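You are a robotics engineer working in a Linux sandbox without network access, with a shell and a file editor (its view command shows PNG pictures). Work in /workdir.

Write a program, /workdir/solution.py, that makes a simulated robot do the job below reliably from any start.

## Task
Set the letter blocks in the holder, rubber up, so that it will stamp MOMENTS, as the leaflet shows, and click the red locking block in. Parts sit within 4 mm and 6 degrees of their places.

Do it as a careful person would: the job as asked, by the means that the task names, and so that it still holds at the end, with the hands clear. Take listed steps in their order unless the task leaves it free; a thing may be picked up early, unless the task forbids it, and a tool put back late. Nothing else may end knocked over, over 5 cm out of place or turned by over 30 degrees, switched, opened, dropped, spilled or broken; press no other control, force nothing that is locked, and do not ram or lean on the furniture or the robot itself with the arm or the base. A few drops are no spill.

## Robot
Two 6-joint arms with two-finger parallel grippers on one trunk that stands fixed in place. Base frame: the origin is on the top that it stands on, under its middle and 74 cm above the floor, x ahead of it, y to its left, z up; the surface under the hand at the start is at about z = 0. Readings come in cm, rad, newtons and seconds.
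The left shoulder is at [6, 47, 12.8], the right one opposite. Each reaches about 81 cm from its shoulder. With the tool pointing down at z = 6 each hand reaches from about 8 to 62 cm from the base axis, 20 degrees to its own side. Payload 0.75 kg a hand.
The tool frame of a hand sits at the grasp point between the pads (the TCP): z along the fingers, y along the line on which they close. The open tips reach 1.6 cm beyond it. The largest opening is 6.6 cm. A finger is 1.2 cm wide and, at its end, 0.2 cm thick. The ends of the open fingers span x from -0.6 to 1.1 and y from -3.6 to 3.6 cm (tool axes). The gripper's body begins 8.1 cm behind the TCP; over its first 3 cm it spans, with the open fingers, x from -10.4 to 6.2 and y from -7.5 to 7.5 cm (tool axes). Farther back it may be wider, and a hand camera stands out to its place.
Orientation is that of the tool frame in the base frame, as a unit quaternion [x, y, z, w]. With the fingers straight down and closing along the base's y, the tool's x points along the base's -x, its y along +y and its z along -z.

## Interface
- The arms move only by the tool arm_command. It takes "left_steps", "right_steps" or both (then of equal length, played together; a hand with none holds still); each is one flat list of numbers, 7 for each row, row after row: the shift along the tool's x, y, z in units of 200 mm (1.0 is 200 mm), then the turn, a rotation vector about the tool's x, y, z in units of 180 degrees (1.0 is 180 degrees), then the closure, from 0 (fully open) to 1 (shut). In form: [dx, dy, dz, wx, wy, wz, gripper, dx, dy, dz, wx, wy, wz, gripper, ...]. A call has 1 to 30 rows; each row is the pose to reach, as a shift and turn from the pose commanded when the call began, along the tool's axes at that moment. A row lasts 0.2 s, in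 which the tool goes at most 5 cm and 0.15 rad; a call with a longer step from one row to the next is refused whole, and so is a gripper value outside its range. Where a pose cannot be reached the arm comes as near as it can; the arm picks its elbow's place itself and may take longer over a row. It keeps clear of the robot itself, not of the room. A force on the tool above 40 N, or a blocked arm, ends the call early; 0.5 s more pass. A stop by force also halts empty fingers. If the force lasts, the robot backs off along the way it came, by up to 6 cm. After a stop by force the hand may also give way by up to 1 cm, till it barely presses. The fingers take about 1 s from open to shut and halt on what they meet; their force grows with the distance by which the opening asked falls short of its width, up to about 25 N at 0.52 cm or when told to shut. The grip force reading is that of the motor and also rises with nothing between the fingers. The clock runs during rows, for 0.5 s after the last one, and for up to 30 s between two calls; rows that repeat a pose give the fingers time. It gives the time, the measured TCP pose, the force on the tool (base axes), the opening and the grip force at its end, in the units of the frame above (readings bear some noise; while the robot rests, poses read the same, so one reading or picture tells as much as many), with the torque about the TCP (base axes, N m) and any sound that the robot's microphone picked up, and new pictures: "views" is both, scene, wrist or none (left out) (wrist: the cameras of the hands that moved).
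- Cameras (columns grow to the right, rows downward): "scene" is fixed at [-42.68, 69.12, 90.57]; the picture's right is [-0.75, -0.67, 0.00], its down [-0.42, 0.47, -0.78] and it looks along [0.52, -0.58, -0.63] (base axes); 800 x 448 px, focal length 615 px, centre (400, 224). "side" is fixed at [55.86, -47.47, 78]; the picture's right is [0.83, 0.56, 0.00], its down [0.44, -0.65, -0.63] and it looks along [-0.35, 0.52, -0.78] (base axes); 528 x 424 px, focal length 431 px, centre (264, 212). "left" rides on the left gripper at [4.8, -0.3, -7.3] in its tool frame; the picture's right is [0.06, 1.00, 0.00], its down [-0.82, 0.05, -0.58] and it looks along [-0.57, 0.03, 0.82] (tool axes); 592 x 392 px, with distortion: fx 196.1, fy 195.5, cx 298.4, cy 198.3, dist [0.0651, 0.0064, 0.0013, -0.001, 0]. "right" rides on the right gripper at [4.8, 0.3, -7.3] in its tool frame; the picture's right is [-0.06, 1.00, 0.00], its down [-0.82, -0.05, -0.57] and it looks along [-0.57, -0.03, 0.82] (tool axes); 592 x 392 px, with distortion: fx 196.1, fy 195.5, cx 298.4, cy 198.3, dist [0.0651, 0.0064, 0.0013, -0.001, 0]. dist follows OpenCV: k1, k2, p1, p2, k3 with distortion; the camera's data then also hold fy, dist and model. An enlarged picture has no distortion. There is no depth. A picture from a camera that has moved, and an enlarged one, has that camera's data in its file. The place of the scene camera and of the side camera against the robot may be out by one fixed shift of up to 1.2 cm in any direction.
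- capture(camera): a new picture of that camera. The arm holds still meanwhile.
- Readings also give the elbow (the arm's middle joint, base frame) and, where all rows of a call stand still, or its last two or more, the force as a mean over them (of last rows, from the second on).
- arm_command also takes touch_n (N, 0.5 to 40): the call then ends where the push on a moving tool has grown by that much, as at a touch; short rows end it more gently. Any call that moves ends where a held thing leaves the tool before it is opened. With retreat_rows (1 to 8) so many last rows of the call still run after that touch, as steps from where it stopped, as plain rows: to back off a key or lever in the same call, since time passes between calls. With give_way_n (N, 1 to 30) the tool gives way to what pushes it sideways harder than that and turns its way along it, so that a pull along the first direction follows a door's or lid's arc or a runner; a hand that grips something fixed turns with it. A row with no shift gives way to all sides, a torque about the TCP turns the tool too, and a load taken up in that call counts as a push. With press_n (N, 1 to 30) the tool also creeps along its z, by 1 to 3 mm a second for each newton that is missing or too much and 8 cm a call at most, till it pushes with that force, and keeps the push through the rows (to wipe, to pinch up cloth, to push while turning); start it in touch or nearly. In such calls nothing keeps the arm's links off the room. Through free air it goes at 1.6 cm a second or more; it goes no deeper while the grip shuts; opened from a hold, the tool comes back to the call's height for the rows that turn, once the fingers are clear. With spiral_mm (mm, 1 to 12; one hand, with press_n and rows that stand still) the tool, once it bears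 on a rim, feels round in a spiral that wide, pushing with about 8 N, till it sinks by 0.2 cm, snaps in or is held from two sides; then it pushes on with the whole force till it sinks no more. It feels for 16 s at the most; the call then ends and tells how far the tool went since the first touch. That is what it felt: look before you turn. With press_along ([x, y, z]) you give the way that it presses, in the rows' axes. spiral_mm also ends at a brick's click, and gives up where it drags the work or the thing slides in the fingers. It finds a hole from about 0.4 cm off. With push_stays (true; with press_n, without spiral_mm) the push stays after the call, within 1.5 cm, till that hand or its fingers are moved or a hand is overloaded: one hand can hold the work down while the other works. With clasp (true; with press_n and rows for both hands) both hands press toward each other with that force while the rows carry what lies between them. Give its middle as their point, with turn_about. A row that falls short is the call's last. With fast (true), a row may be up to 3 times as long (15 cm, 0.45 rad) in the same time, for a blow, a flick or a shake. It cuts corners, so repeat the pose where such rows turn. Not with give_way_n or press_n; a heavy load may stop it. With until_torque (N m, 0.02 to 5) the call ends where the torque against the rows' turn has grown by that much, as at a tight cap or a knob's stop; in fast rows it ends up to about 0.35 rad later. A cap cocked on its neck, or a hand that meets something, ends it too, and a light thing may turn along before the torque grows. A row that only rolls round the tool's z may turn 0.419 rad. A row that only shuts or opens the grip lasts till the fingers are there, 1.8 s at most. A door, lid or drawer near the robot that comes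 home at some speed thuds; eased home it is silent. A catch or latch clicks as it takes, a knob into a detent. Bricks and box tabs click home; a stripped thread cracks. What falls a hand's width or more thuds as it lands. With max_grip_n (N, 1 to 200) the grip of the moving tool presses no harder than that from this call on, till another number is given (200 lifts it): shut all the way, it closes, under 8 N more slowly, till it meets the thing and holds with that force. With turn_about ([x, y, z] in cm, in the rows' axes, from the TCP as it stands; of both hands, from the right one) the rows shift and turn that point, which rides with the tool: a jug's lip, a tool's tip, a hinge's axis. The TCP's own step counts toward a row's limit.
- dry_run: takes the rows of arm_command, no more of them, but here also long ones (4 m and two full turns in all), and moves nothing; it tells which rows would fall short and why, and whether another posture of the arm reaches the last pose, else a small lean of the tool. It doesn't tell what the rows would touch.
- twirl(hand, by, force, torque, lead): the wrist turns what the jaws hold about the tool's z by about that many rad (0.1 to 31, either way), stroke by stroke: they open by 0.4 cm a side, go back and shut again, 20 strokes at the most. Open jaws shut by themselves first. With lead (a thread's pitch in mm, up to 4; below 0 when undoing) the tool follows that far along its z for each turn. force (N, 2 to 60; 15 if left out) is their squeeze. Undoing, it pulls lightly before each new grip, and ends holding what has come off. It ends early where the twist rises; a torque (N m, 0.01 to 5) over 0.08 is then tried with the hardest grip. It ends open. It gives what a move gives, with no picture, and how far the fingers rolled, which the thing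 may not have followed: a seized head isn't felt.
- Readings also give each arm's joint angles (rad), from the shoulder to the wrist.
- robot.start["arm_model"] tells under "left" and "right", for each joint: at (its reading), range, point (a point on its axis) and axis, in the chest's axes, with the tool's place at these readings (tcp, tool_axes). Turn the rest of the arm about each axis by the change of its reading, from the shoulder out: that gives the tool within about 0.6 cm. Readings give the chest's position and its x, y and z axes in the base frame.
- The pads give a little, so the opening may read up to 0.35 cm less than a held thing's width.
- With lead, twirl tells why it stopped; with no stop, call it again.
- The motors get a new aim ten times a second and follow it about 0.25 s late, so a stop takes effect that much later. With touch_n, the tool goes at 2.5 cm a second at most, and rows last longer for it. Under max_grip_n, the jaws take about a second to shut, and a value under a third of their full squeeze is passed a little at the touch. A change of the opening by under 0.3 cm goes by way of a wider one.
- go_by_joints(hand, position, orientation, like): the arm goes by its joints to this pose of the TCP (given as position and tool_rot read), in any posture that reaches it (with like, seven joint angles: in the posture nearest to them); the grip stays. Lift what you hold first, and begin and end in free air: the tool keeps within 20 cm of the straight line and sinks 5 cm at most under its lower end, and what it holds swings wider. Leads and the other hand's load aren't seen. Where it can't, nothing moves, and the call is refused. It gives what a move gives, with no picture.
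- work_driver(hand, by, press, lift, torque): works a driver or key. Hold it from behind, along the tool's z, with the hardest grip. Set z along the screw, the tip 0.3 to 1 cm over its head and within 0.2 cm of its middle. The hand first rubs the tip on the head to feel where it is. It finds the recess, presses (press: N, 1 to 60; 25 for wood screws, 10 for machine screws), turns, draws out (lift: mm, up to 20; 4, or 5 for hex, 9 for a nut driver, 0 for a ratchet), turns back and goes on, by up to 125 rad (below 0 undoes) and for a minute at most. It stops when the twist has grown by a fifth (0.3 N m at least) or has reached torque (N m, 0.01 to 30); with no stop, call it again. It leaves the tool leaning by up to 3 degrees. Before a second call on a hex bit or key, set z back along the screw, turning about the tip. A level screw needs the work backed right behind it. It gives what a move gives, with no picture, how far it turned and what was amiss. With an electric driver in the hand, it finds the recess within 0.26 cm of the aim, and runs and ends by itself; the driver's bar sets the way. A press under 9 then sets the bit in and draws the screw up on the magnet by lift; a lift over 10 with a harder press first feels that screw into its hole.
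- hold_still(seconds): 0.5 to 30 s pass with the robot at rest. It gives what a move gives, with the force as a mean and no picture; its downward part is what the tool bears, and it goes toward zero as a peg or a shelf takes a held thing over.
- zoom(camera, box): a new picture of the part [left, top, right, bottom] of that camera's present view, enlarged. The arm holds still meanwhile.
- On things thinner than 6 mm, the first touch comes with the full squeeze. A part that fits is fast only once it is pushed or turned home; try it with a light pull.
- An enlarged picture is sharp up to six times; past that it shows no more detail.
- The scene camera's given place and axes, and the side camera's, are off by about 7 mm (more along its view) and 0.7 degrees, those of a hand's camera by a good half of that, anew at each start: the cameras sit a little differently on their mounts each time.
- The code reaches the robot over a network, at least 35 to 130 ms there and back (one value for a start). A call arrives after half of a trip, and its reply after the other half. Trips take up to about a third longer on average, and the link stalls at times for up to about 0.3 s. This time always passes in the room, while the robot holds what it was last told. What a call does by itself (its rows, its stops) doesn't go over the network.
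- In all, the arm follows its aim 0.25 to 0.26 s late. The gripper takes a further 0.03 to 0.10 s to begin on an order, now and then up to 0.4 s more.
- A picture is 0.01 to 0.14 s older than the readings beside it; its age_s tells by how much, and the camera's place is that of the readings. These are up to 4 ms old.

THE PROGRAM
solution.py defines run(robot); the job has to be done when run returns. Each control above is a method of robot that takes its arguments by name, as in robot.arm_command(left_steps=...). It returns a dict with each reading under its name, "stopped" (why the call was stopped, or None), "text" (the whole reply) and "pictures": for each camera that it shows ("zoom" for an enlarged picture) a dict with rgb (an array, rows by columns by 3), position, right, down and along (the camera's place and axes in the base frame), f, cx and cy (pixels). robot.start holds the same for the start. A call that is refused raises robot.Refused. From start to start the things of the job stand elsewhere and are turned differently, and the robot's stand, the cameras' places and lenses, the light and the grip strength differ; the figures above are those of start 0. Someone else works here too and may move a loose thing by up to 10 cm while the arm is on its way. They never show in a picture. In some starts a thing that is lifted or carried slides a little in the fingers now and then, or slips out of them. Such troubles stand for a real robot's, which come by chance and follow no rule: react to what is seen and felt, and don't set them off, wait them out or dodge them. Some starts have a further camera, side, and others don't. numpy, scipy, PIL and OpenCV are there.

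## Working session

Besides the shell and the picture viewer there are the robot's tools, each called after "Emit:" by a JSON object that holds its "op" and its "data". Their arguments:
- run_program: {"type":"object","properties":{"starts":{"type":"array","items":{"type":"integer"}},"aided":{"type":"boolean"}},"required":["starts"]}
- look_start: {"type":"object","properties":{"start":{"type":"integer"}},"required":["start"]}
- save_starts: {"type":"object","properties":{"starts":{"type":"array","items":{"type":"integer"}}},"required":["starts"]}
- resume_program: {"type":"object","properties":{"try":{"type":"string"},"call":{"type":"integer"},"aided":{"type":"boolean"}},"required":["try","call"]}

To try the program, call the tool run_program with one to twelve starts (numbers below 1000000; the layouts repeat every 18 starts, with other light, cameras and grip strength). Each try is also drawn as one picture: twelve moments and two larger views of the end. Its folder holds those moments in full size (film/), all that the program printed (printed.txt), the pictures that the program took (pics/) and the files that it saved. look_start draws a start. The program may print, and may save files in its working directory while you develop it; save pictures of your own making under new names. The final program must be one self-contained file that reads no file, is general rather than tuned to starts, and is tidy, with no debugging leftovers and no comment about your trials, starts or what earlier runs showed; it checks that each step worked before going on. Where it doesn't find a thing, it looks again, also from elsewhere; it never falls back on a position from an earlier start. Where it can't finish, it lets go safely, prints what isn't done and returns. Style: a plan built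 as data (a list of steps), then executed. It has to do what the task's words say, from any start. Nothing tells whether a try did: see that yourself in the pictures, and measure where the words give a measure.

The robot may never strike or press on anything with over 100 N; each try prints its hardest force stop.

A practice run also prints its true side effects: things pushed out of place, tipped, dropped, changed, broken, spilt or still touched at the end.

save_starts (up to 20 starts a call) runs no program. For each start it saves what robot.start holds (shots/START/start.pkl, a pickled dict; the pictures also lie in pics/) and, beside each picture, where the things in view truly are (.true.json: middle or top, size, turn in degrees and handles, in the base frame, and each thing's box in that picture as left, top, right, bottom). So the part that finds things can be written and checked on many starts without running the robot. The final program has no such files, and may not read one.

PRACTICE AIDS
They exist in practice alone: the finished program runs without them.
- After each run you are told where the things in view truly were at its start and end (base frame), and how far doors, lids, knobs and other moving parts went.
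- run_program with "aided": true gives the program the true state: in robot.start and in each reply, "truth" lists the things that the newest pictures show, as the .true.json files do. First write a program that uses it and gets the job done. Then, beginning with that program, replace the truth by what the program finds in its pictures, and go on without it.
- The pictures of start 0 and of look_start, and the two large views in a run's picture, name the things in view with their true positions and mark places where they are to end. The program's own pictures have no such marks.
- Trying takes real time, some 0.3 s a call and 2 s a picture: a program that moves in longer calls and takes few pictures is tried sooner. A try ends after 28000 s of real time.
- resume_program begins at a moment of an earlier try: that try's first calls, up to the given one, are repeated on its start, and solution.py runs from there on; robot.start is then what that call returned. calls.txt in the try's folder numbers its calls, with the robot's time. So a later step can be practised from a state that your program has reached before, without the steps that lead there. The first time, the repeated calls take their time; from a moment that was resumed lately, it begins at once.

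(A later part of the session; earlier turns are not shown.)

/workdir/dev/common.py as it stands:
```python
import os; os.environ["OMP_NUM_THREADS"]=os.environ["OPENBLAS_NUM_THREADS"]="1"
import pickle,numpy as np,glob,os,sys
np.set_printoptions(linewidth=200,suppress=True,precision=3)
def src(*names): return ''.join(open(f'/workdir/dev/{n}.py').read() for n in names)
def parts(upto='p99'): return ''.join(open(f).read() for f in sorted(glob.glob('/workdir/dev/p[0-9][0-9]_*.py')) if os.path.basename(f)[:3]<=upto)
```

```bash
cd /workdir; ls; ls dev runs | head -100; wc -l dev/p*.py; cat dev/mk.py
```

```text
dev
pics
runs
shots
solution.py
start0
v
dev:
common.py
det.pkl
e1.py
e10.py
e11.py
e2.py
e3.py
e4.py
e5.py
e6.py
e7.py
e8.py
e9.py
env.sh
geom.pkl
glyph.pkl
mk.py
p00_head.py
p10_geom.py
p20_kin.py
p25_colour.py
p30_picture.py
p35_hand.py
p40_holder.py
p45_block.py
p47_sight.py
p48_ident.py
p50_arm.py
p55_calibration.py
p60_scene.py
p65_plan.py
p70_job.py
rec.py
replay.py
sheet.py
sub.py
t_blk.py
t_col.py
t_dry.py
t_dry2.py
t_err.py
t_f0.py
t_f1.py
t_geom.py
t_glyph.py
t_glyph2.py
t_glyph3.py
t_id.py
t_kin.py
t_lag.py
t_list.py
t_plan.py
t_prep.py
t_spot.py
t_stiff.py
t_tint.py
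xl.py
xlib.py

runs:
002_start0
003_start0
004_start0
005_start0
006_start0
006_start10
006_start13
006_start3
007_start10
008_start9
009_start9
010_start9
011_start9
012_start9
013_start1
013_start13
013_start15
013_start4
014_start4
015_start11
016_start11
   12 dev/p00_head.py
   85 dev/p10_geom.py
   73 dev/p20_kin.py
   58 dev/p25_colour.py
  159 dev/p30_picture.py
   37 dev/p35_hand.py
   46 dev/p40_holder.py
   69 dev/p45_block.py
  117 dev/p47_sight.py
   61 dev/p48_ident.py
  190 dev/p50_arm.py
   86 dev/p55_calibration.py
   93 dev/p60_scene.py
  195 dev/p65_plan.py
  345 dev/p70_job.py
 1626 total
from common import *
import sys
open('/workdir/solution.py','w').write(parts(sys.argv[1])+src(*sys.argv[2:]))
```

```bash
cd /workdir/dev; cat p70_job.py
```

```text
# ---------------------------------------------------------------- the job

# Views of the table for the left hand, mirrored for the right: x, y, z, heading and lean in degrees.
SURVEY = [(24, 40, 24, 90, 0), (27, 27, 24, 70, 8), (21, 14, 24, 105, -6), (24, 2, 23, 90, 0)]
SURVEY_CHANGES = [(0, 0, 0, 0, 0), (-3, -4, -3, -30, 12), (4, -3, -2, 30, -10)]


class Job:
    def __init__(self, robot):
        self.arms = [Arm(robot, name) for name in ("left", "right")]
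        self.calibration = Calibration(self.arms)
        self.scene = Scene(self.calibration)
        self.planner = Planner(self.arms, self.scene)
        self.held, self.locked, self.surveys, self.mistaken = None, False, 0, []

    # -------- moving about

    @staticmethod
    def parking(arm):
        return make_pose(upright(arm.side * 90 * DEG), (27, arm.side * 44, 22))

    def park(self, arms=None):
        for arm in arms or self.arms:
            if not arm.synced:
                arm.sync()
            if length((arm.pose - self.parking(arm))[:3, 3]) > 3:
                arm.move(*self.planner.route(arm, self.parking(arm)))

    def travel(self, arm, goal):
        self.park([other for other in self.arms if other is not arm])
        arm.move(*self.planner.route(arm, goal, self.held.load if self.held else None))

    def withdraw(self, arm):
        """Take the hand up, clear of the things on the table."""
        rise = 9.5 - arm.pose[2, 3]
        if rise > 0.5:
            for poses in ([backed(arm.pose, min(rise, STANDOFF))], [shifted(arm.pose, rise * Z)], [backed(arm.pose, 4)]):
                poses = [shifted(arm.pose, min(rise, 2.5) * Z)] * arm.holding + poses
                if arm.path(poses, 1.5):
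                    return arm.move(*poses, step=1.5, touching=True)

    # -------- looking

    def survey(self):
        """Look over the whole table, from other places than last time, for the holder and the loose blocks."""
        self.park()
        pictures, change = [], SURVEY_CHANGES[self.surveys % len(SURVEY_CHANGES)]
        self.surveys += 1
        for arm in self.arms:
            arm.grip(OPEN_GAP)
            for x, y, z, heading, lean in np.add(SURVEY, change):
                try:
                    self.travel(arm, make_pose(turn(lean * DEG * Y) @ upright(arm.side * heading * DEG), (x, arm.side * y, z)))
                except NoWay:
                    continue
                pictures.append(arm.look())
            if not self.scene.surveyed:
                own = [picture for picture in pictures if picture.arm is arm]
                gains = np.float32(white_balance([picture.rgb for picture in own]))
                arm.balance = arm.balance * gains
                for picture in own:
                    picture.rgb *= gains
        supports = [0]
        if self.scene.surveyed:
            self.calibration.relax(0.5)
            supports = [self.calibration.observe_holder(picture).support for picture in pictures]
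        if np.median(supports) < 0.4:
            supports = self.calibration.start_afresh(pictures)
        if np.median(supports) < 0.4:
            raise Setback("the holder is not in sight")
        self.scene.surveyed = True
        for picture in pictures:
            picture.arm.locate(picture)
            picture.boxes = self.scene.row() + [(make_pose(position=(0, 0, 4)), np.array([3.5, 3.5, 6]))]
        along = apply(self.calibration.holder(), lattice(np.arange(-10, 10.1, 2.5), 0, 2.2).reshape(-1, 3))
        self.scene.spots = spot_blocks(pictures, self.scene.allows, along)
        note("survey", np.round(supports, 2), self.calibration.state[:3].round(2), [(s.best[0].name, round(s.best[1], 2), s.best[2][:2, 3].round(1).tolist()) for s in self.scene.spots if s.best[1] > 0.25])  # dev

    def examine(self, spot, kind):
        """Look at a spot closely, from more sides till its block shows its marked face; tell if it is of this kind."""
        pose, eyes, plain, faces, found = spot.guesses[kind][1], [], [], [], None
        for _ in range(3):
            place = np.r_[pose[:2, 3], pose[2, 3] if found else 1.8]
            for arm, tool in self.planner.views(place, faces, eyes)[:12]:
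                try:
                    self.travel(arm, tool)
                    break
                except NoWay:
                    continue
            else:
                break
            picture = arm.look(place, 4.8)
            eyes.append(picture.eye)
            fits = recognise(picture, kind, place, 2.0)
            note("examine", kind.name, arm.name, [(f.kind.name, round(f.merit, 2), round(f.support, 2), round(tilt_of(f.pose) / DEG)) for f in fits[:3]], fit=fits[0] if fits else None, picture=picture)  # dev
            if not fits:
                if found or len(eyes) > 1:
                    break
                continue
            found, marked = read_marks(picture, fits, plain)
            pose = found.pose
            if marked:
                break
            unseen = [face for face in FACES @ pose[:3, :3].T if face[2] > -0.5 and all(face @ other < 0.7 for other in plain)]
            faces = [face for face in unseen if face @ pose[:3, 2] > 0.7] or unseen
        if found:
            spot.guesses = {found.kind: (1.0, pose)}
        else:
            self.scene.spots.remove(spot)
        return found is not None and found.kind is kind

    def find(self, kind):
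        """A spot with a loose block of this kind, looked at closely."""
        def rank(spot):
            merit, pose = spot.guesses[kind]
            return any(length((pose - other)[:2, 3]) < 1.5 for other in self.mistaken), -min(merit, 0.6), pose[1, 3]

        spots = [spot for spot in self.scene.spots if spot.guesses.get(kind, (0,))[0] > max(spot.best[1] - 0.3, 0.15)]
        for spot in sorted(spots, key=rank)[:3]:
            merit, pose = spot.guesses[kind]
            if self.examine(spot, kind):
                return spot
            self.mistaken.append(pose)
            if merit > 0.6:
                break
        raise Setback(f"{kind.name} is not in sight")

    def follow_up(self, arm, kind, pose, doubt):
        """See again where a loose block lies, before the hand comes nearer."""
        picture = arm.look(pose[:3, 3], 3.4)
        fit = refit(picture, kind, pose, [doubt, doubt, doubt, 0.03, 0.03, 0.04])
        note("follow", round(fit.merit, 2), round(fit.support, 2), difference(fit.pose, pose)[:3].round(2), (difference(fit.pose, pose)[3:] / DEG).round(1), fit=fit, picture=picture, quiet=True)  # dev
        if fit.merit < 0.4 or fit.support < 0.35:
            raise Setback(f"{kind.name} is no longer where it was")
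        return fit.pose

    def measure_grip(self, picture):
        """See how the held block sits in the fingers."""
        way, axes = self.held, np.kron(np.eye(2), picture.tool[:3, :3])
        pose = picture.tool @ invert(way.grip)
        picture.boxes = []
        fit = refit(picture, way.kind, pose, axes @ np.diag([0.25, 0.08, 0.25, 0.02, 0.08, 0.02]) ** 2 @ axes.T)
        if fit.merit < 0.5 or fit.support < 0.45:
            patch = Patch(picture, pose[:3, 3], 1.5)
            _, guess = max((patch.match(way.kind, turn(angle * DEG * picture.tool[:3, 1]) @ pose[:3, :3])
                            for angle in range(-45, 46, 5)), key=lambda one: one[0])
            other = refit(picture, way.kind, guess, axes @ np.diag([0.5, 0.1, 0.6, 0.03, 0.12, 0.03]) ** 2 @ axes.T)
            fit = max(fit, other, key=lambda one: one.merit + one.support)
        note("grip", round(fit.merit, 2), round(fit.support, 2), (axes.T @ difference(fit.pose, pose) / np.repeat([1, DEG], 3)).round(2), fit=fit, picture=picture, quiet=True)  # dev
        if not way.arm.holding or fit.merit < 0.3 or fit.support < 0.3:
            raise Setback(f"{way.kind.name} is not held as it should be")
        way.grip = invert(fit.pose) @ picture.tool

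    def sight_holder(self, picture, boxes):
        """The holder's pose as this picture shows it."""
        picture.boxes = boxes + self.scene.loose()
        self.calibration.relax(0.15)
        fit = self.calibration.observe_holder(picture)
        note("holder", round(fit.support, 2), fit.count, difference(fit.pose, self.calibration.holder())[:3].round(2), (difference(fit.pose, self.calibration.holder())[3:] / DEG).round(1), holder=fit, picture=picture, quiet=True)  # dev
        if fit.support < 0.35:
            raise Setback("the holder is not where it was")
        return fit.pose

    def sight_seated(self, picture, holder, slot, boxes=()):
        """A slot's block in the holder's frame if the picture shows it sitting there, else None."""
        kind, pose = KINDS[ROW[slot]], self.scene.seated[slot]
        picture.boxes = [*self.scene.row(but=slot), *boxes, (holder @ BENCH[1][0] @ make_pose(position=-0.1 * Z), BENCH[1][1])]
        fit = refit(picture, kind, holder @ pose, [0.2, 0.2, 0.15, 0.03, 0.03, 0.02])
        error = difference(invert(holder) @ fit.pose, self.scene.seat(slot))
        note("seated", kind.name, round(fit.merit, 2), round(fit.support, 2), error[:3].round(2), (error[3:] / DEG).round(1), fit=fit, picture=picture)  # dev
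        if fit.merit > 0.25 and fit.support > 0.35 and np.abs(error[1:3]).max() < 0.4 and length(error[3:]) < 6 * DEG:
            return shifted(self.scene.seat(slot), error[0] * X)
        return None

    # -------- handling a block

    def take(self, way, spot):
        arm, pose = way.arm, way.pose
        self.travel(arm, backed(pose @ way.grip, STANDOFF))
        arm.grip(way.width + PLAY)
        for distance, doubt in ((2.2, 0.35), (0, 0.15), (0, 0.15)):
            pose = self.follow_up(arm, way.kind, pose, doubt)
            arm.settle(backed(pose @ way.grip, distance), 0.12)
        arm.grip(0)
        self.scene.spots.remove(spot)
        self.held = way
        note("took", arm.gap, difference(arm.pose, pose @ way.grip)[:3].round(2), quiet=True)  # dev
        if abs(arm.gap - way.width + 0.1) > 0.3:
            raise Setback(f"{way.kind.name} is not held squarely")
        self.withdraw(arm)

    def let_go(self):
        way, self.held = self.held, None
        way.arm.grip(way.width + PLAY)
        self.withdraw(way.arm)

    def put_down(self):
        """Stand the held block on the board; gives its new spot."""
        way, arm = self.held, self.held.arm
        tool = way.rest @ way.grip
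        self.travel(arm, backed(tool, STANDOFF))
        arm.move(shifted(tool, 2.5 * Z), step=2.0)
        self.measure_grip(arm.look(invert(way.grip @ invert(arm.pose))[:3, 3], 3.4))
        rest = tool @ invert(way.grip)
        lowest = apply(rest, CORNERS * way.kind.half)[:, 2].min()
        tool = shifted(tool, (BOARD_TOP - lowest) * Z)
        arm.settle(shifted(tool, 0.7 * Z), 0.15)
        arm.move(tool, step=0.5, touching=True)
        spot = Spot({way.kind: (1.0, settled(way.kind, rest))})
        self.let_go()
        self.scene.spots.append(spot)
        return spot

    def seat(self, slot):
        """Put the held block into the channel and slide it to its place."""
        way, arm, kind = self.held, self.held.arm, self.held.kind
        holder = self.calibration.holder()

        def tool(x, across, height, roll=ENTRY_ROLL):
            return holder @ in_channel(kind, x, across, height, roll) @ way.grip

        def block():
            return invert(holder) @ arm.pose @ invert(way.grip)

        def sight(field):
            nonlocal holder
            pose = arm.pose @ invert(way.grip)
            picture = arm.look(pose[:3, 3], field)
            holder = self.sight_holder(picture, self.scene.row() + [(pose, kind.half + 0.3)])
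            self.measure_grip(picture)
            if not suits_channel(kind, way.grip):
                raise Setback(f"{kind.name} has slid in the fingers")
            return picture

        x = self.scene.landing(slot)
        aside = 0 if slot + 1 in self.scene.seated else 0.7
        self.travel(arm, tool(x - aside, 0.25, RIM + 2.7))
        sight(20)
        if not aside:
            arm.settle(tool(x, 0.25, RIM + 2.0), 0.05)
        for attempt in range(4):
            arm.settle(tool(x - aside, 0.25, RIM + 0.6), 0.15)
            picture = sight(6)
            if slot - 1 in self.scene.seated:
                neighbour = self.sight_seated(picture, holder, slot - 1, [kind.box(arm.pose @ invert(way.grip))])
                self.scene.seated[slot - 1] = self.scene.seated[slot - 1] if neighbour is None else neighbour
            x = self.scene.landing(slot)
            arm.settle(tool(x, 0.25, RIM + 0.3), 0.06)
            arm.settle(tool(x, 0.25, RIM - 0.3), 0.06)
            note("entry", (difference(arm.pose, tool(x, 0.25, RIM - 0.3)) / np.repeat([1, DEG], 3)).round(2), arm.force)  # dev
            arm.move(tool(x, -0.3, RIM - 0.3), tool(x, -0.3, RIM - 0.75, ENTRY_ROLL / 3), step=0.25, touching=True)
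            note("in", block()[:3, 3].round(2), (turn_vector(block()[:3, :3]) / DEG).round(1), arm.force)  # dev
            if block()[2, 3] - kind.half[2] < RIM - 0.35:
                break
            arm.move(tool(x, 0.25, RIM + 0.6), step=0.5, touching=True)
        else:
            raise Setback(f"{kind.name} does not go into the channel")
        across = block()[1, 3] + 0.08
        arm.move(tool(x, across, FLOOR, 0), step=0.4, touching=True)
        home = self.scene.seat(slot)[0, 3] + (-0.3 if kind.name == "red" else 0.3)
        arm.move(tool(home, across, FLOOR, 0), step=0.3, touching=True)
        note("home", (block()[:3, 3] - self.scene.seat(slot)[:3, 3]).round(2), (turn_vector(block()[:3, :3]) / DEG).round(1), arm.force)  # dev
        if kind.name == "red":
            self.click(arm, tool(home, across, FLOOR, 0))
        else:
            arm.move(tool(block()[0, 3], across, FLOOR, 0), touching=True)
        self.scene.seated[slot] = self.scene.seat(slot)
        self.let_go()

    def click(self, arm, tool):
        """Press the seated locking block down, harder each time, till it clicks."""
        arm.heard = ""
        for force in (16, 22, 28):
            arm.move(tool, touching=True, push=-force * Z)
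            self.locked = "snap" in arm.heard or "click" in arm.heard
            note("press", force, arm.heard, arm.force)  # dev
            arm.move(arm.pose if self.locked else tool, touching=True)
            if self.locked:
                return
        raise Setback("the locking block does not click")

    def confirm(self, arm, slot):
        """Check from above that a block just set sits in its slot."""
        picture = arm.look((self.calibration.holder() @ self.scene.seat(slot))[:3, 3], 7)
        pose = self.sight_seated(picture, self.sight_holder(picture, self.scene.row()), slot)
        if pose is None:
            del self.scene.seated[slot]
            raise Setback(f"{ROW[slot]} does not sit in its slot")
        self.scene.seated[slot] = pose

    def set_block(self, slot):
        """Find a slot's block and bring it to its seat, by way of the board where it has to be turned or handed over."""
        kind = KINDS[ROW[slot]]
        spot = self.find(kind)
        for _ in range(5):
            way = self.planner.choose(kind, spot.best[2], spot, slot)
            note("way", kind.name, way.arm.name, round(way.cost, 1), round(math.acos(min(1, -(way.pose @ way.grip)[2, 2])) / DEG), None if way.rest is None else way.rest[:2, 3].round(1))  # dev
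            self.take(way, spot)
            if way.rest is None:
                self.seat(slot)
                return self.confirm(way.arm, slot)
            spot = self.put_down()
            if not self.examine(spot, kind):
                break
        raise Setback(f"{kind.name} did not come to lie as it should")

    def recover(self):
        """After a setback: free the hands, with whatever they hold put down."""
        for arm in self.arms:
            if arm.closure == 1 and not arm.holding:
                self.held = None
                arm.grip(4.4)
            self.withdraw(arm)
            if not arm.synced:
                arm.sync()
        if self.held:
            way = self.held
            pose = way.arm.pose @ invert(way.grip)
            options = self.planner.put_downs(way, None, self.planner.resting_places(None, 3), top_face(pose))
            self.held = min(options, key=lambda option: option.cost)
            self.put_down()


PLAN = [("find the holder and the blocks", Job.survey, ())]
PLAN += [(f"set the {name} block in slot {slot + 1}", Job.set_block, (slot,)) for slot, name in enumerate(ROW)]
PLAN += [("take the hands clear", Job.park, ())]


def run(robot):
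    job = Job(robot)
    for index, (title, action, arguments) in enumerate(PLAN):
        for attempt in range(4):
            try:
                if attempt:
                    job.recover()
                    job.survey()
                action(job, *arguments)
                break
            except Setback as setback:
                print(f"{title}: {setback}")
        else:
            print("Not done:", "; ".join(step[0] for step in PLAN[index:]))
            return
```

```bash
cd /workdir/dev; cat p00_head.py p10_geom.py p20_kin.py p50_arm.py
```

```text
"""Set the letter blocks of the title stamp in their holder and click the red locking block in.

Lengths are in cm and angles in rad. A pose is a 4 x 4 matrix in the base frame unless named otherwise.
"""
import itertools
import math
from dataclasses import dataclass, field, replace

import cv2
import numpy as np
from scipy.spatial.transform import Rotation


# ---------------------------------------------------------------- poses

X, Y, Z = np.eye(3)
DEG = math.pi / 180


def turn(vector):
    """Rotation matrix of a rotation vector."""
    return cv2.Rodrigues(np.asarray(vector, float))[0]


def turn_vector(rotation):
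    return Rotation.from_matrix(rotation).as_rotvec()


def make_pose(rotation=np.eye(3), position=(0, 0, 0)):
    pose = np.eye(4)
    pose[:3, :3], pose[:3, 3] = rotation, position
    return pose


def invert(pose):
    return make_pose(pose[:3, :3].T, -pose[:3, :3].T @ pose[:3, 3])


def apply(pose, points):
    return np.asarray(points, float) @ pose[:3, :3].T + pose[:3, 3]


def shifted(pose, offset):
    return make_pose(pose[:3, :3], pose[:3, 3] + offset)


def nudged(pose, step):
    """The pose shifted by step[:3] and turned about its own origin by step[3:], both in base axes."""
    return make_pose(turn(step[3:]) @ pose[:3, :3], pose[:3, 3] + step[:3])


def difference(pose, origin):
    """The step by which nudged() takes origin to pose."""
    return np.r_[pose[:3, 3] - origin[:3, 3], turn_vector(pose[:3, :3] @ origin[:3, :3].T)]


def unit(vectors):
    return vectors / np.maximum(np.linalg.norm(vectors, axis=-1, keepdims=True), 1e-12)


def length(vector):
    return float(np.linalg.norm(vector))


def wrap(angle):
    return (angle + math.pi) % (2 * math.pi) - math.pi


def upright(heading):
    """Rotation of a tool that points down, with its camera's side toward the heading."""
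    return turn(heading * Z) @ turn(math.pi * X)


def lattice(xs, ys, zs):
    return np.stack(np.meshgrid(xs, ys, zs, indexing="ij"), axis=-1).astype(float)


def cylinder_distance(points, middle, radius, top):
    """Signed distance of points from a cylinder that stands on the table."""
    beyond = np.stack([np.linalg.norm(points[..., :2] - middle[:2], axis=-1) - radius, points[..., 2] - top], axis=-1)
    return np.linalg.norm(np.maximum(beyond, 0), axis=-1) + np.minimum(beyond.max(axis=-1), 0)


def box_distance(points, pose, half):
    """Signed distance of points from a box."""
    beyond = np.abs((points - pose[:3, 3]) @ pose[:3, :3]) - half
    return np.linalg.norm(np.maximum(beyond, 0), axis=-1) + np.minimum(beyond.max(axis=-1), 0)


def box_hides(eye, points, pose, half):
    """Which of the points the box hides from the eye."""
    start = (eye - pose[:3, 3]) @ pose[:3, :3]
    ray = (points - eye) @ pose[:3, :3] + 1e-9
    first, second = (-half - start) / ray, (half - start) / ray
    enter, leave = np.minimum(first, second).max(axis=-1), np.maximum(first, second).min(axis=-1)
    return (enter < leave) & (enter < 1) & (leave > 0)


# ---------------------------------------------------------------- arm geometry

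ELBOW_ROOM = 7.5  # how far an elbow may swing out past its shoulder, as the table stands by a wall


class Linkage:
    """Kinematics of one arm: yaw, shoulder, elbow and a roll-pitch-roll wrist."""

    def __init__(self, model, chest):
        used = [0, 1, 3, 4, 5, 6]
        points = np.array(model["point"])
        self.limits = np.array(model["range"])[used]
        self.sign = np.sign(model["axis"][0][2])
        self.shoulder = points[1] + chest
        upper = points[3] - points[1]
        self.upper = length(upper)
        self.crank = math.acos(upper[2] / self.upper) * np.sign(upper[:2] @ self.heading(model["at"][0])[:2]) - model["at"][1]
        self.fore = length(points[5] - points[3])
        self.hand = length(np.array(model["tcp"]) - points[5])

    def heading(self, yaw):
        return np.array([math.cos(yaw), self.sign * math.sin(yaw), 0])

    def chain(self, joints):
        """Elbow, wrist and tool pose at these joint angles."""
        yaw, lift, bend, roll, pitch, spin = joints
        ahead = self.heading(yaw)
        elbow = self.shoulder + self.upper * (math.sin(lift + self.crank) * ahead + math.cos(lift + self.crank) * Z)
        forearm = turn(self.sign * yaw * Z) @ turn((lift + bend) * Y)
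        wrist = elbow + self.fore * forearm[:, 2]
        tool = forearm @ turn(self.sign * roll * Z) @ turn(pitch * Y) @ turn(self.sign * spin * Z)
        return elbow, wrist, make_pose(tool, wrist + self.hand * tool[:, 2])

    def forward(self, joints):
        return self.chain(joints)[2]

    def jacobian(self, joints):
        pose = self.forward(joints)
        return np.column_stack([difference(self.forward(joints + 1e-4 * step), pose) for step in np.eye(6)]) / 1e-4

    def refine(self, joints, pose):
        """The joint angles near these that give the pose."""
        slope = self.jacobian(joints)
        for _ in range(3):
            joints = joints + np.linalg.lstsq(slope, difference(pose, self.forward(joints)), rcond=1e-5)[0]
        return joints

    def torques(self, joints, force):
        return self.jacobian(joints)[:3].T @ force

    def solve(self, pose, spare=0.0):
        """Elbow-up joint angles for a tool pose, or None; spare (0 to 1) asks for room around the pose."""
        reach = pose[:3, 3] - self.hand * pose[:3, 2] - self.shoulder
        span = length(reach)
        if not 15 < span < self.upper + self.fore - 0.4 - 1.2 * spare:
            return None
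        yaw = self.sign * math.atan2(reach[1], reach[0])
        rise = math.acos((self.upper ** 2 + span ** 2 - self.fore ** 2) / (2 * self.upper * span))
        inner = math.acos((self.upper ** 2 + self.fore ** 2 - span ** 2) / (2 * self.upper * self.fore))
        lift = math.acos(reach[2] / span) - rise - self.crank
        bend = math.pi - inner + self.crank
        if -self.upper * math.sin(lift + self.crank) * math.sin(yaw) > ELBOW_ROOM - 1.5 * spare:
            return None
        wrist = (turn(self.sign * yaw * Z) @ turn((lift + bend) * Y)).T @ pose[:3, :3]
        pitch = math.acos(np.clip(wrist[2, 2], -1, 1))
        roll = self.sign * math.atan2(wrist[1, 2], wrist[0, 2])
        spin = self.sign * math.atan2(wrist[2, 1], -wrist[2, 0])
        joints = np.array([yaw, lift, bend, roll, pitch, spin])
        margin = 0.02 + 0.13 * spare
        inside = np.all(joints > self.limits[:, 0] + margin) and np.all(joints < self.limits[:, 1] - margin)
        return joints if inside and pitch > 0.25 + 0.15 * spare and abs(roll) < 1.9 else None


# ---------------------------------------------------------------- moving an arm

STIFFNESS = np.array([20000, 39000, 33000, 8000, 7000, 5000])  # N cm / rad


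class Setback(Exception):
    """A step did not work out; it may be tried again."""


class NoWay(Setback):
    """A move could not be planned; nothing has moved."""


class Slack:
    """Learns how far each soft joint rests from its command: a sag, less a friction band against its motion."""

    def __init__(self):
        self.state = np.column_stack([np.zeros(6), [0.003, 0.011, 0.008, 0.002, 0.004, 0.003]])
        self.state[1, 0] = 0.01
        self.doubt = np.array([np.diag([sag, band]) ** 2 for sag, band in
                               zip((0.003, 0.012, 0.006, 0.003, 0.003, 0.003), 0.3 * self.state[:, 1])])

    def command(self, joints, way):
        return joints - self.state[:, 0] + way * self.state[:, 1]

    def learn(self, lag, way, travel):
        self.doubt[:, 0, 0] += (0.0004 + 0.006 * min(travel, 0.5)) ** 2
        self.doubt[:, 1, 1] += 0.0002 ** 2
        for joint in np.flatnonzero(way):
            slope = np.array([1, -way[joint]])
            spread = self.doubt[joint] @ slope
            gain = spread / (slope @ spread + 0.0015 ** 2)
            self.state[joint] += gain * (lag[joint] - slope @ self.state[joint])
            self.doubt[joint] -= np.outer(gain, spread)
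        self.state[:, 1] = np.clip(self.state[:, 1], 0, 0.02)


class Arm:
    """One arm with its hand and camera. Its poses are true ones: the readings corrected by the calibration."""

    def __init__(self, robot, name):
        self.robot, self.name, self.side = robot, name, 1 if name == "left" else -1
        self.linkage = Linkage(robot.start["arm_model"][name], np.array(robot.start["chest position"]))
        self.errors = np.zeros(12)
        self.slack, self.balance, self.closure, self.heard = Slack(), np.ones(3), 0.0, ""
        self.take_readings(robot.start)
        self.lens = Picture(robot.start["pictures"][name])
        self.given_mount = invert(self.read_pose) @ self.lens.given
        self.command, self.synced = self.read_pose, False

    def take_readings(self, reply):
        self.read_pose = make_pose(Rotation.from_quat(reply[self.name + "_tool_rot"]).as_matrix(), reply[self.name + "_position"])
        self.joints = self.linkage.refine(np.delete(reply[self.name + "_joint angles"], 2), self.read_pose)
        self.gap, self.force = reply[self.name + "_finger_gap"], np.array(reply[self.name + "_wrist_force"])
        self.heard += str(reply.get("heard", ""))

    @property
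    def true_joints(self):
        return self.joints + self.errors[:6]

    @property
    def pose(self):
        return self.linkage.forward(self.true_joints)

    @property
    def mount(self):
        return nudged(self.given_mount, self.errors[6:])

    def camera(self, joints, errors):
        return self.linkage.forward(joints + errors[:6]) @ nudged(self.given_mount, errors[6:])

    def line(self, start, pose, step):
        """True joint angles along a straight line from the joint angles start to a pose, or None."""
        end = self.linkage.solve(pose)
        if end is None:
            return None
        first = self.linkage.forward(start)
        turned = max(np.abs(end - start)[3:].max(), length(difference(pose, first)[3:]))
        count = math.ceil(max(length(pose[:3, 3] - first[:3, 3]) / step, turned / min(0.11, 0.06 * step), 1e-6))
        path = []
        for share in np.arange(1, count + 1) / count:
            rotation = self.linkage.forward(start + share * (end - start))[:3, :3]
            path.append(self.linkage.solve(make_pose(rotation, first[:3, 3] + share * (pose[:3, 3] - first[:3, 3]))))
            if path[-1] is None:
                return None
        return path

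    def rows(self, commands):
        rows = []
        for pose in commands:
            step = invert(self.command) @ pose
            rows += [*step[:3, 3] / 20, *turn_vector(step[:3, :3]) / math.pi, self.closure]
        return {self.name + "_steps": [float(value) for value in rows]}

    def send(self, poses):
        """Run these commanded poses, with rows put in between where a step is too long."""
        commands, last = [], self.command
        for pose in poses:
            step = difference(pose, last)
            count = math.ceil(max(length(step[:3]) / 4.8, length(step[3:]) / 0.145, 1e-6))
            commands += [nudged(last, step * (index + 1) / count) for index in range(count)]
            last = pose
        for first in range(0, len(commands), 30):
            reply = self.robot.arm_command(**self.rows(commands[first:first + 30]))
            self.take_readings(reply)
            self.command = commands[first:first + 30][-1]
            if reply["stopped"] or "out of reach" in reply["text"]:
                self.command, self.synced = self.read_pose, False
                raise Setback(f"the {self.name} arm was stopped: {reply['stopped'] or 'out of reach'}")

    def sync(self, joints=None):
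        """Make the commanded pose known by going to given joint angles, or to the present ones; only in free air."""
        joints = self.joints if joints is None else joints
        pose = self.linkage.forward(self.slack.command(joints, 0))
        self.take_readings(self.robot.go_by_joints(
            hand=self.name, position=pose[:3, 3].tolist(), orientation=Rotation.from_matrix(pose[:3, :3]).as_quat().tolist(),
            like=np.insert(joints, 2, 0).tolist()))
        self.command, self.synced = pose, True

    def follow(self, path, touching=False, push=(0, 0, 0)):
        """Go along true joint angles, making up for sag and friction; push is a force to end with."""
        path = np.array(path) - self.errors[:6]
        start, anchor, way, commands = self.joints, self.joints, np.zeros(6), []
        extra = self.linkage.torques(path[-1], push) / STIFFNESS
        for index, joints in enumerate(path):
            moved = np.abs(joints - anchor) > 0.0006
            way, anchor = np.where(moved, np.sign(joints - anchor), way), np.where(moved, joints, anchor)
            commands.append(self.slack.command(joints, way) + extra * (index + 1) / len(path))
        eased = self.slack.command(path[-1], 0) + extra
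        self.send([self.linkage.forward(joints) for joints in commands + commands[-1:] * 3 + [eased]])
        if not touching and self.synced:
            self.slack.learn(self.joints - commands[-1], way, np.abs(path[-1] - start)[:3].max())

    def path(self, poses, step):
        path = [self.true_joints]
        for pose in poses:
            leg = self.line(path[-1], pose, step)
            if leg is None:
                return None
            path += leg
        return path[1:]

    def move(self, *poses, step=3.5, **how):
        path = self.path(poses, step)
        if path is None:
            raise NoWay(f"the {self.name} arm can't reach a pose")
        self.follow(path, **how)

    def settle(self, pose, within):
        """Close in on a nearby pose."""
        for _ in range(5):
            error = difference(pose, self.pose)
            if length(error[:2]) < within and abs(error[2]) < 2 * within and length(error[3:]) < within / 8:
                return
            self.move(pose, step=1.0)

    def grip(self, gap):
        if self.closure != 1 - gap / OPEN_GAP:
            self.closure = 1 - gap / OPEN_GAP
            self.send([self.command] * (3 + round(abs(gap - self.gap))))

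    @property
    def holding(self):
        return bool(self.closure == 1 and self.gap > 1.4)

    def look(self, place=None, field=None):
        """A picture from the hand's camera; given a place, an enlarged one that shows field cm either side of it."""
        if place is None:
            data = self.robot.capture(camera=self.name)["pictures"][self.name]
        else:
            lens = self.lens
            lens.pose = self.pose @ self.mount
            size = np.array([lens.width, lens.height])
            half = size / lens.height * np.clip(field * lens.scale(place), lens.height / 12, lens.height / 2)
            middle = np.clip(lens.project(place), half, size - half)
            box = [int(round(value)) for value in (*(middle - half), *(middle + half))]
            data = self.robot.zoom(camera=self.name, box=box)["pictures"]["zoom"]
        picture = Picture(data, self.balance)
        picture.arm, picture.gap = self, self.gap
        picture.joints = self.linkage.refine(self.joints, picture.given @ invert(self.given_mount))
        self.joints = picture.joints
        self.locate(picture)
        return picture

    def locate(self, picture):
        """Give a picture its camera's pose by the present calibration."""
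        picture.pose = self.camera(picture.joints, self.errors)
        picture.tool = picture.pose @ invert(self.mount)
        picture.fingers = finger_screen(picture, picture.tool, picture.gap)
```

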